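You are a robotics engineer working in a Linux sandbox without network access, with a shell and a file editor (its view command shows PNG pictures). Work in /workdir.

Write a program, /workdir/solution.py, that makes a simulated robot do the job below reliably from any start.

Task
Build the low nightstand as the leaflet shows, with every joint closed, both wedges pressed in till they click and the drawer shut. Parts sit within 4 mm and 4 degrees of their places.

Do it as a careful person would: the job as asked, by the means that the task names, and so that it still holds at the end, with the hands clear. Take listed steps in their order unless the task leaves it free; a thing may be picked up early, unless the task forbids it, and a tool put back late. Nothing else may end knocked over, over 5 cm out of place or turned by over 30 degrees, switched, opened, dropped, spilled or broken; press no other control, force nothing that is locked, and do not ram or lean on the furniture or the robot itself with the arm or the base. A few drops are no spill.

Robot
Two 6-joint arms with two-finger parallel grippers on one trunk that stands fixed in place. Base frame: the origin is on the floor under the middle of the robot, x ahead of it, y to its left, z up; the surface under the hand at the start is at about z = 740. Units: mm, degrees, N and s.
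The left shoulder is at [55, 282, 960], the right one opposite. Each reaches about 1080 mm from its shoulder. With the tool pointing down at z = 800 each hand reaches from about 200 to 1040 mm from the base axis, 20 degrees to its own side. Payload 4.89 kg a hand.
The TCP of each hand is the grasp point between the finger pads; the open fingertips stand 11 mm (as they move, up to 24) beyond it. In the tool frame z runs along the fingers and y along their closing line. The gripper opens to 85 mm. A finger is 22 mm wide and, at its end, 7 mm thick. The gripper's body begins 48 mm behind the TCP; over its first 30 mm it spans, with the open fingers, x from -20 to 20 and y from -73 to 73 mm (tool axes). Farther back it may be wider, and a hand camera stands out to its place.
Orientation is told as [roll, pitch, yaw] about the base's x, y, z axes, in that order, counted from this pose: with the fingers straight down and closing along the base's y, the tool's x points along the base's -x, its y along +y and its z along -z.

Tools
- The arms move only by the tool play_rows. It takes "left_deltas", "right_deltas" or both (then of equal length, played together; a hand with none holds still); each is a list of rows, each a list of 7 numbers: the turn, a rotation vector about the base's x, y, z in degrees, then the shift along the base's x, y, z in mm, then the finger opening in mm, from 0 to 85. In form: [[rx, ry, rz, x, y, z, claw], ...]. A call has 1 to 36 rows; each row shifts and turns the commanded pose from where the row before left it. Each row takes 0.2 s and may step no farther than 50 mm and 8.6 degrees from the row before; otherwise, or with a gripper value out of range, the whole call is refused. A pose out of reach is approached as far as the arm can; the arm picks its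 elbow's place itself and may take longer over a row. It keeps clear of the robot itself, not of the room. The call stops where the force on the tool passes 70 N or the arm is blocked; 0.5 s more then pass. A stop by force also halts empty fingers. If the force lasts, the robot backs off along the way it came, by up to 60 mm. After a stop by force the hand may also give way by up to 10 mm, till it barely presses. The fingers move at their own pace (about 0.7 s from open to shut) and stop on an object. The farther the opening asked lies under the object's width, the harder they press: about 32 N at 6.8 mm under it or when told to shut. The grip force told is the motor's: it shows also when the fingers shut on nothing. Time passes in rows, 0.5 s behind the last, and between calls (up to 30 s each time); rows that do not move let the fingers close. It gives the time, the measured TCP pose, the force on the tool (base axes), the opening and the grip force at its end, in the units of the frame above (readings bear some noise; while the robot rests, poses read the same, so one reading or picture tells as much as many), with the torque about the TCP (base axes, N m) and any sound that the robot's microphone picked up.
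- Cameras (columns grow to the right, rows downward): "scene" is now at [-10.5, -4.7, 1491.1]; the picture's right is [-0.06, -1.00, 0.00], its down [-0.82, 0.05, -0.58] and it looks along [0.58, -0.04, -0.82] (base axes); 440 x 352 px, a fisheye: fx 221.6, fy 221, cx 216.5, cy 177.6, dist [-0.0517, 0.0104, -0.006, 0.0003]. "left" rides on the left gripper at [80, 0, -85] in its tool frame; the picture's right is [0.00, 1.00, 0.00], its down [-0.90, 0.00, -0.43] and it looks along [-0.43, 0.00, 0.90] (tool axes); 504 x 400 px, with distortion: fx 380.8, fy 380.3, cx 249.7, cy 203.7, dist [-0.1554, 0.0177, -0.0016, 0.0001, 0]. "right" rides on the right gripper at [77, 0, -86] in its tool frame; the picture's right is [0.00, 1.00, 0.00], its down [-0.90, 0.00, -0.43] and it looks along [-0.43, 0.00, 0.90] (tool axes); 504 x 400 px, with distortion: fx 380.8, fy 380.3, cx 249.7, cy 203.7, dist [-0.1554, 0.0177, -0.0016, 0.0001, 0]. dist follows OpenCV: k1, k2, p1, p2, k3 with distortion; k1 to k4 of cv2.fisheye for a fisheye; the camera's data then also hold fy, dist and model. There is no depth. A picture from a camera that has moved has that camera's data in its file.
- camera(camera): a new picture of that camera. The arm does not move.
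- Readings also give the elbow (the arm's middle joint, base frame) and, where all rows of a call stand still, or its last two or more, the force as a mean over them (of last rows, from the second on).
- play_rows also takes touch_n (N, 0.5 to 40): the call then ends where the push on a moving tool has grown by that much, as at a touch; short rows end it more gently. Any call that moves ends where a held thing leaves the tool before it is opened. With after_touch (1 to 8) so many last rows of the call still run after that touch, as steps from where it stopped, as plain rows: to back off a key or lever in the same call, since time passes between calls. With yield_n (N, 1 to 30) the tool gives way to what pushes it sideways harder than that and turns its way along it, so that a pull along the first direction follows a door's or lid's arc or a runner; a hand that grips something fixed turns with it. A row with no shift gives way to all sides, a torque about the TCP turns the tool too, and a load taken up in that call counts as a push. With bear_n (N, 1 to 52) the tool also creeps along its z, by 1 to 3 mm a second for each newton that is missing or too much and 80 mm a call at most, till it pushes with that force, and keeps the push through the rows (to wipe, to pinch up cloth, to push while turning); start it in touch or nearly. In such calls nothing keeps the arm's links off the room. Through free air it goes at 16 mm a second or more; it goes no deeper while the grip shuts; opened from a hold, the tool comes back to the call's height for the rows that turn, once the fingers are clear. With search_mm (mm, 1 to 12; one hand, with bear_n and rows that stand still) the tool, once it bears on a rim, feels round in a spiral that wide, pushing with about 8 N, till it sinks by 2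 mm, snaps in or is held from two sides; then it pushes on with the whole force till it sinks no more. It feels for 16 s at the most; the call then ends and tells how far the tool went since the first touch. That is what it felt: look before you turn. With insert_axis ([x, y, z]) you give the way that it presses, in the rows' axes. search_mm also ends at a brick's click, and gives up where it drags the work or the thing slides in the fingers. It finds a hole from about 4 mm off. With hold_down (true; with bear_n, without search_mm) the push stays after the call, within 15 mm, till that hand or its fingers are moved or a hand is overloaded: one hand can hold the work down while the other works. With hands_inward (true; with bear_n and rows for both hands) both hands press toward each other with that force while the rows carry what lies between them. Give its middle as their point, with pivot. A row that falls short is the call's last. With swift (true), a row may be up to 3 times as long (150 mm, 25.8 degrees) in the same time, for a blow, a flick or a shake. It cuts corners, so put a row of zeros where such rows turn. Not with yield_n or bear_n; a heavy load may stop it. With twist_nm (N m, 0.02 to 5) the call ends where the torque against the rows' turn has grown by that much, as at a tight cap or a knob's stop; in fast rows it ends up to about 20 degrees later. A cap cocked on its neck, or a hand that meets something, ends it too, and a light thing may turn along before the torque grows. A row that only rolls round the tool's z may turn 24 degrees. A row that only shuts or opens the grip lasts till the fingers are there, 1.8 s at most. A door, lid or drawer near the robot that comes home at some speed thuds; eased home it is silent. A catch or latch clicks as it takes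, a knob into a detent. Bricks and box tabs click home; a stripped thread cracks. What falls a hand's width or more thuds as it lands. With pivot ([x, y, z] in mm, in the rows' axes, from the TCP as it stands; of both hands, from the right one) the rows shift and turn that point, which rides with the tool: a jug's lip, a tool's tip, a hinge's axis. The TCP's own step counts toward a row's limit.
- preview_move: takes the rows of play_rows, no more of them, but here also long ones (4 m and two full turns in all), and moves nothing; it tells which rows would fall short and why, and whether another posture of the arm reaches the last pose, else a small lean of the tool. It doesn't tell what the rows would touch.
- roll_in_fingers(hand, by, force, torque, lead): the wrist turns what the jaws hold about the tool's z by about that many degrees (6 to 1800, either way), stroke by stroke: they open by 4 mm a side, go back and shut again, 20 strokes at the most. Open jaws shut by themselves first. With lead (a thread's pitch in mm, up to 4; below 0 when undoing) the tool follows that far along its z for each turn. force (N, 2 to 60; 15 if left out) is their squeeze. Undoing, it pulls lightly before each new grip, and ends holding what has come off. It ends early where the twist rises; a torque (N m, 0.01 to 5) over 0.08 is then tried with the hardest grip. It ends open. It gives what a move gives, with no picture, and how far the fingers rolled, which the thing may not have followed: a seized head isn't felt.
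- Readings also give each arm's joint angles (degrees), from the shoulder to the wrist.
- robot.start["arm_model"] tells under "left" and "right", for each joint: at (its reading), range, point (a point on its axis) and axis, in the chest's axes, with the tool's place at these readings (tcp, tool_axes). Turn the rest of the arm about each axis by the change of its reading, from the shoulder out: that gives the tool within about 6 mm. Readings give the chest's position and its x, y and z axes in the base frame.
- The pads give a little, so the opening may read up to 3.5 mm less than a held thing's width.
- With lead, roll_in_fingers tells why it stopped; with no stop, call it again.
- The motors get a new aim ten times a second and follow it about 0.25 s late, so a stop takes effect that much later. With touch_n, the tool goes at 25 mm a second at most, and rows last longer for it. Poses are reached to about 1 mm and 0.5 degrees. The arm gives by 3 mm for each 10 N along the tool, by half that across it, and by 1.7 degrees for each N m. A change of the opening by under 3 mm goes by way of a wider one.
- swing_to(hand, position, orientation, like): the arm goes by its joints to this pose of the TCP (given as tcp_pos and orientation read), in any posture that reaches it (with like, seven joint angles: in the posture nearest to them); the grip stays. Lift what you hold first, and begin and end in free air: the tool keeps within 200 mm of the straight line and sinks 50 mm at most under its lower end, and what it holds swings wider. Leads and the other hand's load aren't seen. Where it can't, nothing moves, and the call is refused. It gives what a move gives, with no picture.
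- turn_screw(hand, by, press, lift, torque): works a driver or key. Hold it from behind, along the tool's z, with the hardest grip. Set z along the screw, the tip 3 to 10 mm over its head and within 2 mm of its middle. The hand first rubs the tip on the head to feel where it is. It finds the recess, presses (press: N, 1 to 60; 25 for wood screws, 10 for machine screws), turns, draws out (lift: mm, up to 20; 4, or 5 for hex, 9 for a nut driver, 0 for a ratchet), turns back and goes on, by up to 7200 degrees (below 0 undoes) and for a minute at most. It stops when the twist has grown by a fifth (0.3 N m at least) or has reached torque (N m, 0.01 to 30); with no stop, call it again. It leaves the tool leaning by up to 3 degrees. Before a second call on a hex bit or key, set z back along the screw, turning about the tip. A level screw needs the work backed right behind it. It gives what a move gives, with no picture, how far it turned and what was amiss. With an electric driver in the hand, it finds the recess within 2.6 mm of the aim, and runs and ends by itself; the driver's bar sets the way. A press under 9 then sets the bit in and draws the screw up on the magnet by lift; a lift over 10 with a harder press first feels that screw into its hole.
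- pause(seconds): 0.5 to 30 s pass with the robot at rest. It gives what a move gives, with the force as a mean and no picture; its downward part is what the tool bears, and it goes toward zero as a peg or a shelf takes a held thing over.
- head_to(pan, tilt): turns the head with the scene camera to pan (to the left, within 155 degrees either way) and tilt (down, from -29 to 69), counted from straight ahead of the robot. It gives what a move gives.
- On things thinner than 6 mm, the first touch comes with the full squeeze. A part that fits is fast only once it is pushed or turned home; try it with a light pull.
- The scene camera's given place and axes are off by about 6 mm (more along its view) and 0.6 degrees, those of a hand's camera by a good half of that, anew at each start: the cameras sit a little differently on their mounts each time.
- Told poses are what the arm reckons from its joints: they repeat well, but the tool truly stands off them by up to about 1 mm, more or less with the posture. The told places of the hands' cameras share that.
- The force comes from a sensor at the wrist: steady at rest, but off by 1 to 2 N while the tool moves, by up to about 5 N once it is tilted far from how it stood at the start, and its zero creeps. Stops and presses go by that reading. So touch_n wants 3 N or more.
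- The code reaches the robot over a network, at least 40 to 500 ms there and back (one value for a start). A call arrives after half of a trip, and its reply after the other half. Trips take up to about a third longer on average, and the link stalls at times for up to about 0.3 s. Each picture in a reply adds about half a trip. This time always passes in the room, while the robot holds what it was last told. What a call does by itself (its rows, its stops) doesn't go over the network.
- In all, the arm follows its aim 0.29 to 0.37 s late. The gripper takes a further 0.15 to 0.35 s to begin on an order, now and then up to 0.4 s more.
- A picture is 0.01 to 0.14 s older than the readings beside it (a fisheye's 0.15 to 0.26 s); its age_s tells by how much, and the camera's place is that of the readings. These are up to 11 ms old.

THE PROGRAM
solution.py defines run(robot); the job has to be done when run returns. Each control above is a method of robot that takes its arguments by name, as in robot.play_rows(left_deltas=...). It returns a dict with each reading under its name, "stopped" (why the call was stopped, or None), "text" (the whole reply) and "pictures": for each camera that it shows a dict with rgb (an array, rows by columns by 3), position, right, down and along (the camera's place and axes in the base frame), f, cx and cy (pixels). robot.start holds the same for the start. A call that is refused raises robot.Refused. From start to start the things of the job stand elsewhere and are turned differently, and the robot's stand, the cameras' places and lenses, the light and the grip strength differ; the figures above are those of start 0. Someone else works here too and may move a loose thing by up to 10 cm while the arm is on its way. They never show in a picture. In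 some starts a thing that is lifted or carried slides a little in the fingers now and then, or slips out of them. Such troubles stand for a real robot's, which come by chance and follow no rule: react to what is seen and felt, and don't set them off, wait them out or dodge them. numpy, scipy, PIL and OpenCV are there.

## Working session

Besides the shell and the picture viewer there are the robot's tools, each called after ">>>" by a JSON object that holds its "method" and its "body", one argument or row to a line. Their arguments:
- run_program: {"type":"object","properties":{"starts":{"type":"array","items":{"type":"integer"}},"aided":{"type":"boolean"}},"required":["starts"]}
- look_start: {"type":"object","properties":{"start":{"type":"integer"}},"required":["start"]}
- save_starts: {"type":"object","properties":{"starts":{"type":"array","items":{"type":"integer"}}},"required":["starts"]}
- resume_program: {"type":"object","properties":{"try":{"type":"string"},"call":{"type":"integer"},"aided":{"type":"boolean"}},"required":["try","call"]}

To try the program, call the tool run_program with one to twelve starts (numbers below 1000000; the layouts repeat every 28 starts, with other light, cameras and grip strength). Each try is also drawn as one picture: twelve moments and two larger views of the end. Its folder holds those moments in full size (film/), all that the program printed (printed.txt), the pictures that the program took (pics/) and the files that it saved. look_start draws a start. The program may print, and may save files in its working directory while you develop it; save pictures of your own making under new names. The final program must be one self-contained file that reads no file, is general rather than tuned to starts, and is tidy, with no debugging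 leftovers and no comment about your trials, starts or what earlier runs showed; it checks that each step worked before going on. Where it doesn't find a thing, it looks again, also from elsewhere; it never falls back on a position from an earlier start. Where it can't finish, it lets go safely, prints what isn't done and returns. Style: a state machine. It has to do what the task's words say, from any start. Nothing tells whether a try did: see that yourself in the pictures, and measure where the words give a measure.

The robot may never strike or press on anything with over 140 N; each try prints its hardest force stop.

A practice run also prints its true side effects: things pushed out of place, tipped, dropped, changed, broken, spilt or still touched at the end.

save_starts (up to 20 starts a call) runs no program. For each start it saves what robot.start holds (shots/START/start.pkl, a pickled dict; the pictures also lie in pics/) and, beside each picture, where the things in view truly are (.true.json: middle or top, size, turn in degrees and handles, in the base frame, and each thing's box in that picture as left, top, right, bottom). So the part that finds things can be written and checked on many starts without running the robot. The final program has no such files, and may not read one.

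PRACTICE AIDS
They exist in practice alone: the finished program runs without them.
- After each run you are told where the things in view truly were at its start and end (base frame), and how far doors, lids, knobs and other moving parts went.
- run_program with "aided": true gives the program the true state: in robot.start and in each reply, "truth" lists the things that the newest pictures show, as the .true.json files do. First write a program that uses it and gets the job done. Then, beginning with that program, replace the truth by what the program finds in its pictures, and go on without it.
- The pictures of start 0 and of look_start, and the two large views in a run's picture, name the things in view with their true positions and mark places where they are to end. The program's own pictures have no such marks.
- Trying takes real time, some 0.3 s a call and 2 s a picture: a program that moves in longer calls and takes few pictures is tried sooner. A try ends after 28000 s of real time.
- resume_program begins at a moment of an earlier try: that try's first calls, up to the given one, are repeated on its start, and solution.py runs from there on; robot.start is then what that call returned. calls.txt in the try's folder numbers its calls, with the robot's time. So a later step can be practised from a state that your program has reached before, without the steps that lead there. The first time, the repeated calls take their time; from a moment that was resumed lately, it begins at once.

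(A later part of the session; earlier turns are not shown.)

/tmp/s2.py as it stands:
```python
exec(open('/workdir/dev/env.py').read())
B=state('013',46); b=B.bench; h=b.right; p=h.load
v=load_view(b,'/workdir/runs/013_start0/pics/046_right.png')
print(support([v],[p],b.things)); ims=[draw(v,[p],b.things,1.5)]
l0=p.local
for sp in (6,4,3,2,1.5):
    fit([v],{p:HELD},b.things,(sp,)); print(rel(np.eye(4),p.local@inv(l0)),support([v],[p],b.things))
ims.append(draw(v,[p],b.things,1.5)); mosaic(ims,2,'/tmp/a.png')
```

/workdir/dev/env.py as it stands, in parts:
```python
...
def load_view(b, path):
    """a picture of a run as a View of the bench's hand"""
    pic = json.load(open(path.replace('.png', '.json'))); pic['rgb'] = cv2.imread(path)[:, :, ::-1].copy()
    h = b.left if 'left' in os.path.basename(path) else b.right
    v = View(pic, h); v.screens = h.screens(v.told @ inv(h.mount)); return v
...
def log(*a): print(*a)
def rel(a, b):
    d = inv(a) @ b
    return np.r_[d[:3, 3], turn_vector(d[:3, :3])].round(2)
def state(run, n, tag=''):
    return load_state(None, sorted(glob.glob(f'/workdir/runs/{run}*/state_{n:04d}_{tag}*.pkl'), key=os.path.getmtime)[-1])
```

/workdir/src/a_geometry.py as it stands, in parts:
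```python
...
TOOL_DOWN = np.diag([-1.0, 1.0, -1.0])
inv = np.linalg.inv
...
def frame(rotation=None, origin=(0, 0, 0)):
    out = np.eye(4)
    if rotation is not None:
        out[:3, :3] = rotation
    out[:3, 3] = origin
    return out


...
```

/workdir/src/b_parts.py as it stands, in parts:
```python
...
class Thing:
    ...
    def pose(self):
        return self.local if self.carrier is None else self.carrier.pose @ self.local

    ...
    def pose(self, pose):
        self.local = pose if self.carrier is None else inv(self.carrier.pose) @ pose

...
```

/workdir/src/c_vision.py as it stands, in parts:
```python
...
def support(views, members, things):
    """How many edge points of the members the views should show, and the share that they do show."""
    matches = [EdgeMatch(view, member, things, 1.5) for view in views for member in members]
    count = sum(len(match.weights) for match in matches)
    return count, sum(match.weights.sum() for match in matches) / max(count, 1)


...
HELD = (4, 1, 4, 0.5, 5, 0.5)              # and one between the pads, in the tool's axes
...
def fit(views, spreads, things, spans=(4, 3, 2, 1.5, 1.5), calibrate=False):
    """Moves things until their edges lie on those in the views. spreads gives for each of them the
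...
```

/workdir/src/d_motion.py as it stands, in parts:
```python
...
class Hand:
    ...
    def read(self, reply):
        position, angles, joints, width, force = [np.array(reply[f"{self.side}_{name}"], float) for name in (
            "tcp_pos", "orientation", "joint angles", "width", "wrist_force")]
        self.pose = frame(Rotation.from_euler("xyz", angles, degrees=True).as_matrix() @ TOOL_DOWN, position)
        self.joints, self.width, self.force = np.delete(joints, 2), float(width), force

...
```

View /tmp/a.png

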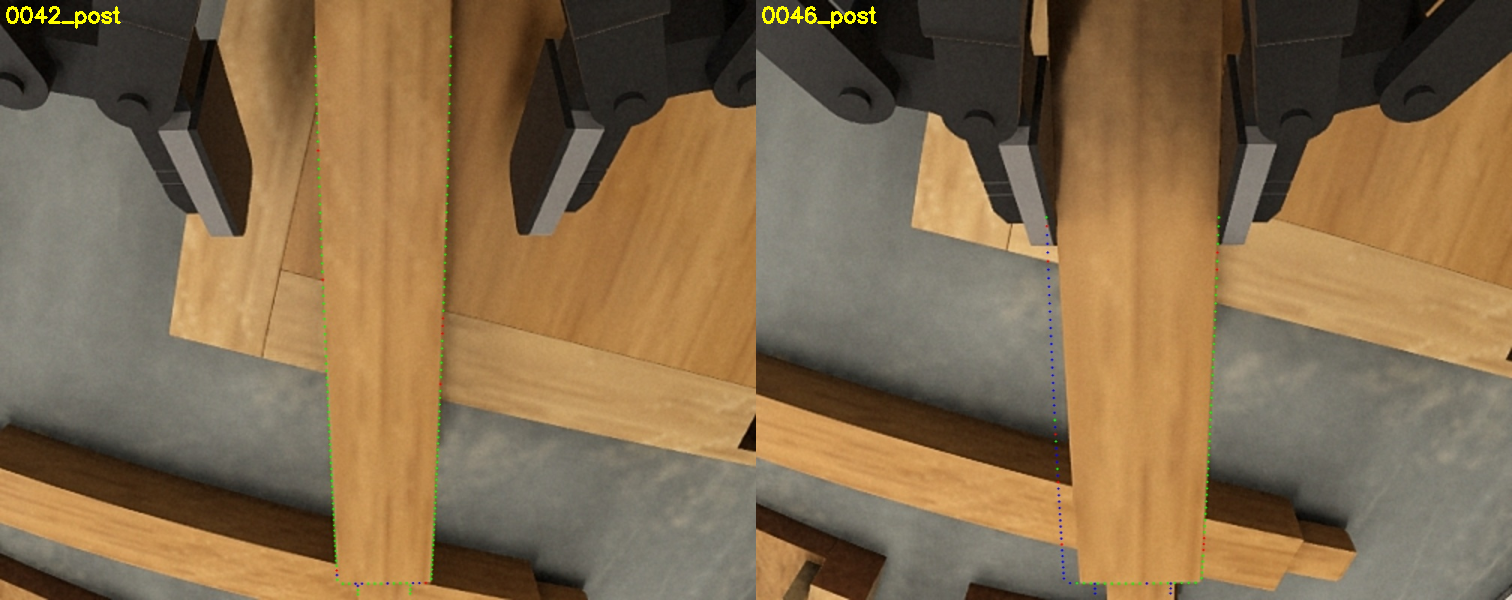

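```bash
cd /workdir; cat >> dev/env.py <<'E'
def pic(run, n):
    d = sorted(glob.glob(f'/workdir/runs/{run}*'))[-1]
    calls = [int(l.split()[0]) for l in open(d + '/log.txt') if ' camera{' in l]
    files = sorted([f for f in glob.glob(d + '/pics/*.png') if not os.path.basename(f).startswith('000')], key=lambda f: int(os.path.basename(f).split('_')[0]))
    return files[len(files) - len(calls) + calls.index(n)]
E
sed -i "s#load_view(b,'/workdir/runs/013_start0/pics/046_right.png')#load_view(b,pic('013',46))#" /tmp/s2.py; python /tmp/s2.py
```

```text
(130, np.float64(0.1402415024208149))
[-1.97 -0.48 -1.09 -0.3   1.46  0.18] (126, np.float64(0.17261299780938047))
[-1.81 -0.81 -1.19 -0.56  1.36  0.33] (126, np.float64(0.18264859036573042))
[-0.9  -0.97 -1.2  -0.7   0.75  0.38] (128, np.float64(0.1858844336971892))
[-0.52 -1.01 -1.14 -0.75  0.51  0.35] (128, np.float64(0.1846566808103442))
[-0.41 -1.05 -1.01 -0.8   0.44  0.32] (128, np.float64(0.18378265874216443))
```

View /tmp/a.png

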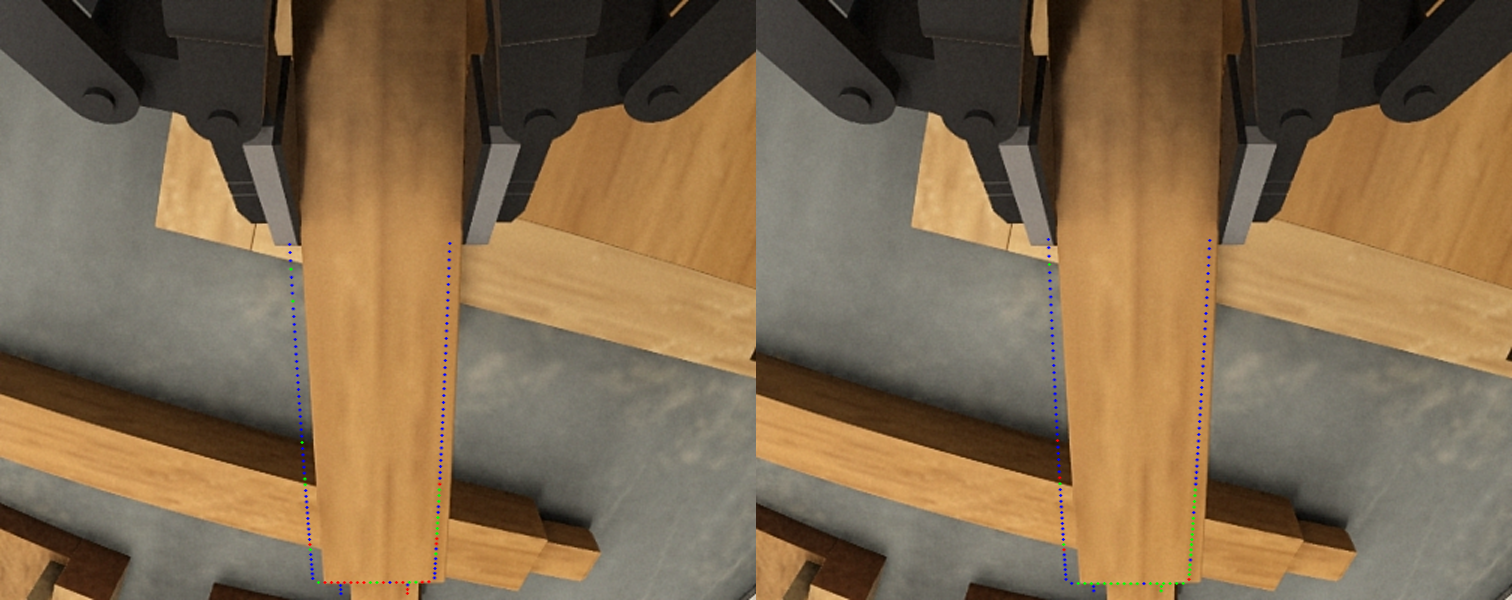

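```bash
cd /workdir; cat > /tmp/s2.py <<'E'
exec(open('/workdir/dev/env.py').read())
for n,tag in ((32,'SET'),(46,'REC')):
    B=state('013',n,tag); b=B.bench; h=b.right; p=h.load
    v=load_view(b,pic('013',n))
    print(inv(p.local)[:3,3], inv(p.local)[:3,1], h.pose[:3,3])
    fit([v],{p:HELD},b.things,(12,9,6,4,3,2,1.5)); print(inv(p.local)[:3,3],inv(p.local)[:3,1],support([v],[p],b.things))
print(h.mount_error)
E
python /tmp/s2.py
```

```text
[-20.01  -0.89 133.04] [ 0. -1.  0.] [ 921.71 -309.15  814.07]
[-20.01  -0.93 133.04] [ 0. -1.  0.] (84, np.float64(0.9879684534222933))
[-16.72  -1.66 118.5 ] [-0.  1.  0.] [ 900.55 -216.73  848.04]
[-15.97   0.58 118.55] [0.   1.   0.01] (131, np.float64(0.9010977356808564))
[ 0.14  3.93 -0.08  0.32 -0.22  0.45]
```

```bash
cd /workdir; cat > /tmp/s3.py <<'E'
exec(open('/workdir/dev/env.py').read())
import re
B=state('013',46); b=B.bench
last={}
for l in open('/workdir/runs/013_start0/log.txt'):
    m=re.search(r' ([LR])x\d+ .*-> (\[.*?\]) (\[.*?\])',l)
    if m: last[m[1]]=frame(Rotation.from_euler('xyz',eval(m[3]),degrees=True).as_matrix()@TOOL_DOWN,eval(m[2])); o=m[3]
    if ' camera{' in l:
        n=int(l.split()[0]); v=load_view(b,pic('013',n)); s=v.hand.side[0].upper()
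        print(n,s,o,rel(last[s],v.told@inv(v.hand.mount)))
E
python /tmp/s3.py
```

```text
2 L [0.2, -19.3, -19.9] [-0.7  -0.45  0.31 -0.01 -0.1   0.07]
4 L [-0.3, -9.9, -64.9] [-1.18  1.34 -0.21 -0.1   0.05  0.09]
6 L [-0.2, 0.7, -10.2] [-0.32  0.07 -0.02 -0.03 -0.06  0.11]
8 L [-0.2, -24.6, -19.8] [-0.48  0.13  0.28 -0.04  0.07  0.05]
10 L [0.1, -9.5, 65.1] [ 1.04 -0.17 -0.81  0.03  0.08  0.07]
12 L [0.0, 0.5, 0.1] [-0.1  -0.3  -0.35  0.01 -0.03  0.02]
15 R [-0.2, -2.6, 14.9] [-0.32  0.29 -0.16 -0.04  0.05  0.02]
17 R [0.1, -9.7, 70.1] [-0.93  1.28 -0.29 -0.01  0.13  0.01]
19 R [0.2, 5.6, 0.0] [-0.22 -0.01 -0.45 -0.05 -0.05  0.06]
21 R [-0.2, 3.6, 0.1] [ 0.1  -0.17 -0.14 -0.    0.    0.08]
23 R [-0.1, -9.7, -69.9] [-1.24 -0.91 -0.01 -0.2   0.08  0.  ]
25 R [-0.2, -29.3, -9.9] [-0.96 -0.11 -0.86 -0.09  0.01  0.05]
28 R [-0.3, 0.5, 0.3] [-0.25  0.11 -0.14 -0.11  0.06  0.  ]
32 R [0.2, -0.4, 0.3] [-0.22  0.05 -0.17 -0.03  0.06  0.  ]
34 R [0.1, -0.3, -70.5] [-1.58 -0.81 -0.26 -0.09  0.03  0.08]
39 R [-0.5, -0.1, -71.0] [-1.22 -0.86 -0.26 -0.16  0.05  0.06]
42 R [0.1, 44.9, 109.1] [-1.2   1.57  0.03 -0.03  0.19  0.13]
46 R [0.1, 45.0, 109.0] [-0.89  1.54  0.04  0.    0.14  0.08]
```

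```bash
cd /workdir; ls; wc -l src/*.py dev/*; ls runs
```

```text
__pycache__
bak
dev
pics
runs
shots
solution.py
src
start0
   256 src/a_geometry.py
    95 src/a_kinematics.py
    49 src/b_parts.py
   291 src/c_vision.py
   232 src/d_motion.py
    29 src/e_bench.py
   154 src/f_finding.py
   116 src/g_grasps.py
   165 src/h_planning.py
    88 src/i_handling.py
    95 src/j_joints.py
    75 src/z_machine.py
    25 dev/ba.py
    74 dev/ba0.py
     4 dev/build.py
     6 dev/ed.py
    45 dev/env.py
    38 dev/feas.py
    45 dev/hook.py
     4 dev/last.sh
    42 dev/lib0.py
    66 dev/main.py
    29 dev/meas.py
     6 dev/mk.sh
    12 dev/ov.py
    15 dev/pk.py
    12 dev/up.py
    40 dev/x1.py
    23 dev/x2.py
    48 dev/x3.py
    22 dev/x4.py
    42 dev/xlib.py
  2243 total
002_start1
003_start0
004_start0
005_start0
006_start0
007_start0
007_start11
007_start13
007_start17
007_start2
007_start4
008_start0
009_start0
010_start0
011_start0
012_start0
013_start0
```

```bash
cd /workdir; cat src/a_geometry.py src/a_kinematics.py src/b_parts.py
```

```text
import collections
import copy
import enum
import functools
import itertools

import cv2
import numpy as np
from scipy.sparse.csgraph import dijkstra
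from scipy.spatial import ConvexHull
from scipy.spatial.transform import Rotation

# ---------------------------------------------------------------------------
# Frames (4 x 4 matrices; mm and degrees)
# ---------------------------------------------------------------------------
X, Y, Z = np.eye(3)
TOOL_DOWN = np.diag([-1.0, 1.0, -1.0])
inv = np.linalg.inv
norm = np.linalg.norm


def frame(rotation=None, origin=(0, 0, 0)):
    out = np.eye(4)
    if rotation is not None:
        out[:3, :3] = rotation
    out[:3, 3] = origin
    return out


def shift(x=0.0, y=0.0, z=0.0):
    return frame(None, (x, y, z))


def turn(vector):
    return Rotation.from_rotvec(np.array(vector, float), degrees=True).as_matrix()


def spin(axis, degrees):
    return frame(turn(np.asarray(axis) * degrees))


def turn_vector(rotation):
    return Rotation.from_matrix(rotation).as_rotvec(degrees=True)


def small_move(six):
    return frame(turn(six[3:]), six[:3])


def moved(pose, by):
    """The pose shifted along the axes that it is given in."""
    return frame(pose[:3, :3], pose[:3, 3] + by)


def place(pose, points):
    return np.asarray(points, float) @ pose[:3, :3].T + pose[:3, 3]


def unit(vector):
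    return np.asarray(vector, float) / norm(vector)


def wrap(degrees):
    return (degrees + 180.0) % 360.0 - 180.0


def heading(pose):
    return np.degrees(np.arctan2(pose[1, 0], pose[0, 0]))


def gap(a, b):
    """Distance and angle between two poses."""
    return norm(a[:3, 3] - b[:3, 3]), norm(turn_vector(a[:3, :3] @ b[:3, :3].T))


def blend(a, b, share):
    rotation = turn(share * turn_vector(b[:3, :3] @ a[:3, :3].T)) @ a[:3, :3]
    return frame(rotation, a[:3, 3] + share * (b[:3, 3] - a[:3, 3]))


def tool_at(origin, lean=0.0, yaw=0.0, roll=0.0):
    """A tool that points down, is leant forward, then yawed, and is rolled about its own z."""
    return frame(turn(Z * yaw) @ turn(-Y * lean) @ TOOL_DOWN @ turn(Z * roll), origin)


def tool_along(origin, pointing, camera_side):
    """A tool with its fingers along one direction and its camera toward another."""
    z = unit(pointing)
    x = unit(np.asarray(camera_side, float) - z * np.dot(camera_side, z))
    return frame(np.column_stack([x, np.cross(z, x), z]), origin)


# ---------------------------------------------------------------------------
# Shapes: boxes (x0, x1, y0, y1, z0, z1) with boxes cut out of them
# ---------------------------------------------------------------------------
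class Shape:
    def __init__(self, solids, cuts=()):
        self.solids = np.sort(np.reshape(np.array(solids, float), (-1, 3, 2)), 2)
        self.cuts = np.sort(np.reshape(np.array(cuts, float), (-1, 3, 2)), 2)
        self.lines = [np.unique(np.concatenate([self.solids, self.cuts])[:, a]) for a in range(3)]
        self.boxes = self._merge(self._cells()) if len(cuts) else self.solids
        self.low, self.high = self.boxes[:, :, 0].min(0), self.boxes[:, :, 1].max(0)
        self.middle = (self.low + self.high) / 2
        self.corners = np.array([c for box in self.boxes for c in itertools.product(*box)])
        volumes = np.diff(self.boxes).prod((1, 2))
        self.volume, self.centroid = volumes.sum(), np.average(self.boxes.mean(2), 0, volumes)

    def _cells(self):
        """Which cells of the grid of all box faces are filled."""
        middles = np.stack(np.meshgrid(*[(g[1:] + g[:-1]) / 2 for g in self.lines], indexing="ij"), -1)

        def within(boxes):
            cell = middles[..., None, :]
            return ((cell > boxes[:, :, 0]) & (cell < boxes[:, :, 1])).all(-1).any(-1)

        return within(self.solids) & ~within(self.cuts)

    def _merge(self, left):
        boxes = []
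        while left.any():
            low = np.argwhere(left)[0]
            high = low + 1
            for axis in (2, 1, 0):
                while high[axis] < left.shape[axis]:
                    high[axis] += 1
                    if not left[tuple(map(slice, low, high))].all():
                        high[axis] -= 1
                        break
            left[tuple(map(slice, low, high))] = False
            boxes.append([(self.lines[a][low[a]], self.lines[a][high[a]]) for a in range(3)])
        return np.array(boxes)

    def edges(self):
        filled, edges = np.pad(self._cells(), 1), []
        for a in range(3):
            b, c = (a + 1) % 3, (a + 2) % 3
            cells = np.transpose(filled, (a, b, c)).astype(int)
            around = cells[:, 1:, 1:] + cells[:, :-1, 1:] + cells[:, 1:, :-1] + cells[:, :-1, :-1]
            for j, k in np.ndindex(around.shape[1:]):
                steps = np.diff(around[:, j, k] % 2)
                for first, last in zip(np.flatnonzero(steps > 0), np.flatnonzero(steps < 0)):
                    edge = np.zeros((2, 3))
                    edge[:, a] = self.lines[a][[first, last]]
                    edge[:, b], edge[:, c] = self.lines[b][j], self.lines[c][k]
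                    edges.append(edge)
        return np.array(edges)

    def rests(self):
        """The ways to lie on a level surface: (rotation, degrees of tilt that it takes to topple)."""
        rests = []
        for plane in np.unique(ConvexHull(self.corners).equations.round(5), axis=0):
            rotation = Rotation.align_vectors([-Z], [plane[:3]])[0].as_matrix()
            corners = (self.corners - self.centroid) @ rotation.T
            height = -corners[:, 2].min()
            foot = ConvexHull(corners[corners[:, 2] < 0.1 - height, :2])
            steadiness = np.degrees(np.arctan2(-foot.equations[:, 2].max(), height))
            if steadiness > 4:
                rests.append((rotation, steadiness))
        return sorted(rests, key=lambda rest: -rest[1])

    def lying(self, rotation, spot):
        """The pose, so turned, that has its centroid over the spot and its lowest point at the spot's height."""
        pose = frame(rotation, spot - rotation @ self.centroid)
        pose[2, 3] = spot[2] - (self.corners @ rotation[2]).min()
        return pose

    def edge_points(self, spacing, margin=1.0):
        """Points along all edges, with the edges' directions."""
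        points, directions = [], []
        for start, end in self.edges:
            length = norm(end - start)
            if length > 2 * margin + 1:
                count = max(1, round((length - 2 * margin) / spacing))
                along = margin + (np.arange(count) + 0.5) * (length - 2 * margin) / count
                points.append(start + np.outer(along / length, end - start))
                directions.append(np.tile((end - start) / length, (count, 1)))
        return np.concatenate(points), np.concatenate(directions)

    def distance(self, points):
        """Distance from points in the shape's frame; below 0 inside."""
        p = points[:, None, :]
        out = np.maximum(self.boxes[:, :, 0] - p, p - self.boxes[:, :, 1])
        return (norm(np.maximum(out, 0), axis=2) + np.minimum(out.max(2), 0)).min(1)

    def hides(self, eye, points):
        """Which points lie behind the shape, seen from the eye (all in the shape's frame)."""
        rays = points - eye
        rays[np.abs(rays) < 1e-9] = 1e-9
        cuts = (self.boxes - eye[:, None])[None] / rays[:, None, :, None]
        enter = np.minimum(cuts[..., 0], cuts[..., 1]).max(2)
        leave = np.maximum(cuts[..., 0], cuts[..., 1]).min(2)
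        length = norm(rays, axis=1)[:, None]
        return (((np.minimum(leave, 1) - enter) * length > 0.05) & (leave > 0)
                & ((1 - enter) * length > 0.6)).any(1)


def mirrored(boxes):
    return [(x0, x1, -y1, -y0, z0, z1) for x0, x1, y0, y1, z0, z1 in boxes]


class Solids:
    """Boxes with rounded edges, for collision checks. A leading array axis may count poses."""

    def __init__(self, centres, axes, halves, radii):
        count = centres.shape[:-1]
        self.centres, self.axes = centres, np.broadcast_to(axes, count + (3, 3))
        self.halves, self.radii = np.broadcast_to(halves, count + (3,)), np.broadcast_to(radii, count)

    @classmethod
    def of(cls, shape, poses):
        rotations = poses[..., None, :3, :3]
        centres = (rotations @ shape.boxes.mean(2)[..., None])[..., 0] + poses[..., None, :3, 3]
        return cls(centres, rotations, np.diff(shape.boxes)[..., 0] / 2, 0.0)

    @classmethod
    def rods(cls, starts, ends, radii):
        length = norm(ends - starts, axis=-1, keepdims=True)
        z = (ends - starts) / length
        x = np.cross(z, [0.31, 0.57, 0.76])
        x /= norm(x, axis=-1, keepdims=True)
        return cls((starts + ends) / 2, np.stack([x, np.cross(z, x), z], -1), length * Z / 2, np.array(radii))

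    @classmethod
    def joined(cls, groups):
        axis = groups[0].radii.ndim - 1
        return cls(*[np.concatenate([getattr(group, name) for group in groups], axis)
                     for name in ("centres", "axes", "halves", "radii")])

    def over(self, count):
        """The arrays with a leading axis of so many poses."""
        size = (count, self.radii.shape[-1])
        return [np.broadcast_to(a, size + tail) for a, tail in
                ((self.centres, (3,)), (self.axes, (3, 3)), (self.halves, (3,)), (self.radii, ()))]

    def clearance(self, other, cap):
        """For each pose the least gap to the other solids (by separating axes), up to the cap."""
        count = len(self.centres) if self.radii.ndim > 1 else 1
        (ca, ra, ha, sa), (cb, rb, hb, sb) = self.over(count), other.over(count)
        local = (ca[:, :, None, None, :] - cb[:, None, :, None, :]) @ rb[:, None]
        rough = (norm(np.maximum(np.abs(local[..., 0, :]) - hb[:, None], 0), axis=-1)
                 - (norm(ha, axis=-1) + sa)[:, :, None] - sb[:, None])
        n, i, j = np.nonzero(rough < cap)
        out = np.full(count, float(cap))
        if len(n):
            a, b = ra[n, i].swapaxes(1, 2), rb[n, j].swapaxes(1, 2)
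            apart = ca[n, i] - cb[n, j]
            outside = local[n, i, j] - np.clip(local[n, i, j], -hb[n, j, None], hb[n, j, None])
            ways = np.concatenate([a, b, np.cross(a[:, :, None], b[:, None]).reshape(-1, 9, 3), outside @ b], 1)
            length = norm(ways, axis=2, keepdims=True)
            ways = np.where(length > 1e-6, ways / np.maximum(length, 1e-6), a[:, :1])
            gaps = (np.abs(ways @ apart[..., None]) - np.abs(ways @ ra[n, i]) @ ha[n, i, :, None]
                    - np.abs(ways @ rb[n, j]) @ hb[n, j, :, None])
            np.minimum.at(out, n, gaps.max((1, 2)) - sa[n, i] - sb[n, j])
        return out


# ---------------------------------------------------------------------------
# The robot's body
# ---------------------------------------------------------------------------
UPPER_ARM, FOREARM, WRIST_OFFSET, WRIST_LINK, TOOL_LENGTH = 425.0, 392.2, 134.0, 100.0, 242.0
JOINT_LOW = np.array([-60.0, -40, 14, -60, 16, -173])
JOINT_HIGH = np.array([100.0, 100, 150, 265, 164, 173])
PAD_LENGTH, PAD_WIDTH = 37.5, 22.0
CAMERA_SHAPE = Shape([(66, 102, -20, 20, -118, -80), (38, 66, -10, 10, -128, -100)])


def tip_reach(opening):
    """How far the fingertips stand beyond the TCP."""
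    return float(np.interp(opening, [0, 15, 34, 50, 60, 70, 85], [24.3, 24.1, 22.8, 20.6, 18.6, 16, 11]))


@functools.lru_cache(None)
def hand_shape(opening, slack=0.0):
    """The fingers and the gripper's body in the tool frame, grown by the slack."""
    w, tip, s = opening / 2, tip_reach(opening), slack
    finger = [(-11 - s, 11 + s, w - s, w + 7 + s, tip - 38, tip + s),
              (-11 - s, 11 + s, w + 7, w + 14 + s, tip - 38, tip - 6 + s),
              (-15 - s, 15 + s, w + 2 - s, w + 22 + s, tip - 50, tip - 29 + s),
              (-20 - s, 20 + s, w + 2 - s, w + 34 + s, tip - 66, tip - 42 + s)]
    body = [(-20 - s, 20 + s, -60 - 0.35 * w - s, 60 + 0.35 * w + s, -95, tip - 66 + s),
            (-38, 38, -38, 38, -135, -95), (-58, -35, -20, 20, -118, -76)]
    return Shape(finger + mirrored(finger) + body)


class Arm:
    """Kinematics of one arm with its elbow up; joint angles come six to a row."""

    def __init__(self, side):
        self.mirror = np.array([1.0, 1.0 if side == "right" else -1.0, 1.0])
        self.shoulder = np.array([60.0, -420.0, 960.0])

    def _mirrored(self, poses):
        signs = np.append(self.mirror, 1)
        return poses * signs[:, None] * signs

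    def _chain(self, joints):
        q = np.radians(joints).T[..., None]
        out, side = np.cos(q[0]) * X + np.sin(q[0]) * Y, np.cos(q[0]) * Y - np.sin(q[0]) * X
        elbow = self.shoulder + UPPER_ARM * (np.sin(q[1]) * out + np.cos(q[1]) * Z)
        wrist = elbow + FOREARM * (np.sin(q[1] + q[2]) * out + np.cos(q[1] + q[2]) * Z)
        pitch = q[1] + q[2] - q[3]
        link = np.cos(pitch) * out - np.sin(pitch) * Z
        z = np.cos(q[4]) * side - np.sin(q[4]) * (np.sin(pitch) * out + np.cos(pitch) * Z)
        x = -np.cos(q[5]) * link - np.sin(q[5]) * np.cross(z, link)
        return side, elbow, wrist, link, wrist + WRIST_OFFSET * side + WRIST_LINK * link, x, z

    def tools(self, joints):
        centre, x, z = self._chain(joints)[-3:]
        poses = np.tile(np.eye(4), (len(joints), 1, 1))
        poses[:, :3] = np.stack([x, np.cross(z, x), z, centre + TOOL_LENGTH * z], -1)
        return self._mirrored(poses)

    def joints(self, tools):
        """Joint angles for the tool poses, and how many degrees each stays within the limits."""
        tools = self._mirrored(tools)
        x, z = tools[:, :3, 0], tools[:, :3, 2]
        centre = tools[:, :3, 3] - TOOL_LENGTH * z - self.shoulder
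        radius = np.maximum(norm(centre[:, :2], axis=1), WRIST_OFFSET + 1)
        swing = np.arctan2(centre[:, 1], centre[:, 0]) - np.arcsin(WRIST_OFFSET / radius)
        out = np.outer(np.cos(swing), X) + np.outer(np.sin(swing), Y)
        bend = np.arccos(np.clip((z * np.cross(Z, out)).sum(1), -1, 1))
        pitch = np.arctan2(-(z * out).sum(1), -z[:, 2])
        link = np.cos(pitch)[:, None] * out - np.outer(np.sin(pitch), Z)
        wrist = centre - WRIST_LINK * link
        far, high = (wrist * out).sum(1), wrist[:, 2]
        cosine = (far ** 2 + high ** 2 - UPPER_ARM ** 2 - FOREARM ** 2) / (2 * UPPER_ARM * FOREARM)
        elbow = np.arccos(np.clip(cosine, -1, 1))
        lift = np.arctan2(far, high) - np.arctan2(FOREARM * np.sin(elbow), UPPER_ARM + FOREARM * np.cos(elbow))
        roll = np.arctan2(-(x * np.cross(z, link)).sum(1), -(x * link).sum(1))
        joints = np.degrees(np.column_stack([swing, lift, elbow, lift + elbow - pitch, bend, roll]))
        joints[:, 3] = wrap(joints[:, 3] - 100) + 100
        return joints, np.minimum(joints - JOINT_LOW, JOINT_HIGH - joints).min(1)

    def wrists(self, joints):
        """The two ends of the wrist."""
        _, _, wrist, _, centre, _, _ = self._chain(joints)
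        return np.stack([wrist, centre], 1) * self.mirror

    def links(self, joints):
        """The upper arm and forearm, and the wrist, as two sets of solids."""
        side, elbow, wrist, link, centre, _, z = self._chain(joints)
        inner = wrist + WRIST_OFFSET * side
        long = [(self.shoulder + 138 * side, elbow + 138 * side, 56), (elbow + 10 * side, elbow + 150 * side, 60),
                (elbow + 7 * side, wrist + 7 * side, 42)]
        short = [(wrist - 12 * side, inner - 6 * side, 43), (inner - 10 * link, centre + 10 * link, 43),
                 (centre - 20 * z, centre + 110 * z, 42)]
        return [Solids.rods(np.stack([rod[0] for rod in rods], 1) * self.mirror,
                            np.stack([rod[1] for rod in rods], 1) * self.mirror, [rod[2] for rod in rods])
                for rods in (long, short)]


# ---------------------------------------------------------------------------
# The parts, each in the axes of the finished nightstand: x to its back, y to its left, z up
# ---------------------------------------------------------------------------
BASE = Shape([(-125, 125, -150, 150, 0, 38)],
             [(102, 118, 123, 143, 3, 38), (102, 118, -143, -123, 3, 38)])
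POST = Shape([(-15, 15, -17, 17, 0, 270), (-8, 8, -10, 10, -34, 298)],
             [(-4.4, 4.4, 10, 17, 0, 270), (-2.3, 2.3, -10, 10, 282, 298)])
BOARD = Shape([(-4, 4, -121.5, 121.5, 0, 90)])
ARM_SOLIDS = [(-216, 15, -17, 17, 0, 28), (-216, -15.2, -17, -1, -80, 0), (-211, -20, -1, 27, -10, 0),
              (-215, -20, -1, 33, -80, -73), (-215, -20, -1, 17.5, -73, -60)]
ARM_CUTS = [(-8.2, 8.2, -10.3, 10.3, 0, 28), (-140, -60, 9, 17, 0, 28)]
RIGHT_ARM = Shape(ARM_SOLIDS, ARM_CUTS)
LEFT_ARM = Shape(mirrored(ARM_SOLIDS), mirrored(ARM_CUTS))
WEDGE = Shape([(-3, 3, -9.5, 9.5, 0, 34)])
PANEL = Shape([(-114.5, 114.5, -114.5, 114.5, 0, 14), (-37, 37, 114.5, 122.5, 0, 14), (-37, 37, -122.5, -114.5, 0, 14)])
DRAWER = Shape([(-18, 0, -150, 150, 0, 99.5), (0, 195, -112.8, 112.8, 0, 52)], [(0, 187, -104.5, 104.5, 5, 52)])
WEDGE_BLOCK = Shape([(-20, 20, -60, 60, 0, 20)])
PANEL_SLOT = 75.0
RACK = Shape([(-70, 70, -100, 100, 0, 27)],
             [(-70, 70, y - 4.5, y + 4.5, 6, 27) for y in (-75, -25, 25)] + [(-70, 70, PANEL_SLOT - 7.5, PANEL_SLOT + 7.5, 6, 27)])
TABLE_Z = 740.0
TABLE = Shape([(690, 1400, -740, 553, TABLE_Z - 60, TABLE_Z)])
BACKDROP = Shape([(1175, 1400, -740, -100, TABLE_Z, 1150), (1350, 1400, -900, 900, TABLE_Z, 1800)])


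class Thing:
    """Something on the table, or in a hand, or seated in the base (its carrier)."""

    def __init__(self, name, shape, pose):
        self.name, self.shape, self.local, self.carrier = name, shape, pose, None

    @property
    def pose(self):
        return self.local if self.carrier is None else self.carrier.pose @ self.local

    @pose.setter
    def pose(self, pose):
        self.local = pose if self.carrier is None else inv(self.carrier.pose) @ pose

    @property
    def middle(self):
        return place(self.pose, self.shape.middle)

    def pass_to(self, carrier):
        pose = self.pose
        self.carrier = carrier
        self.pose = pose
```

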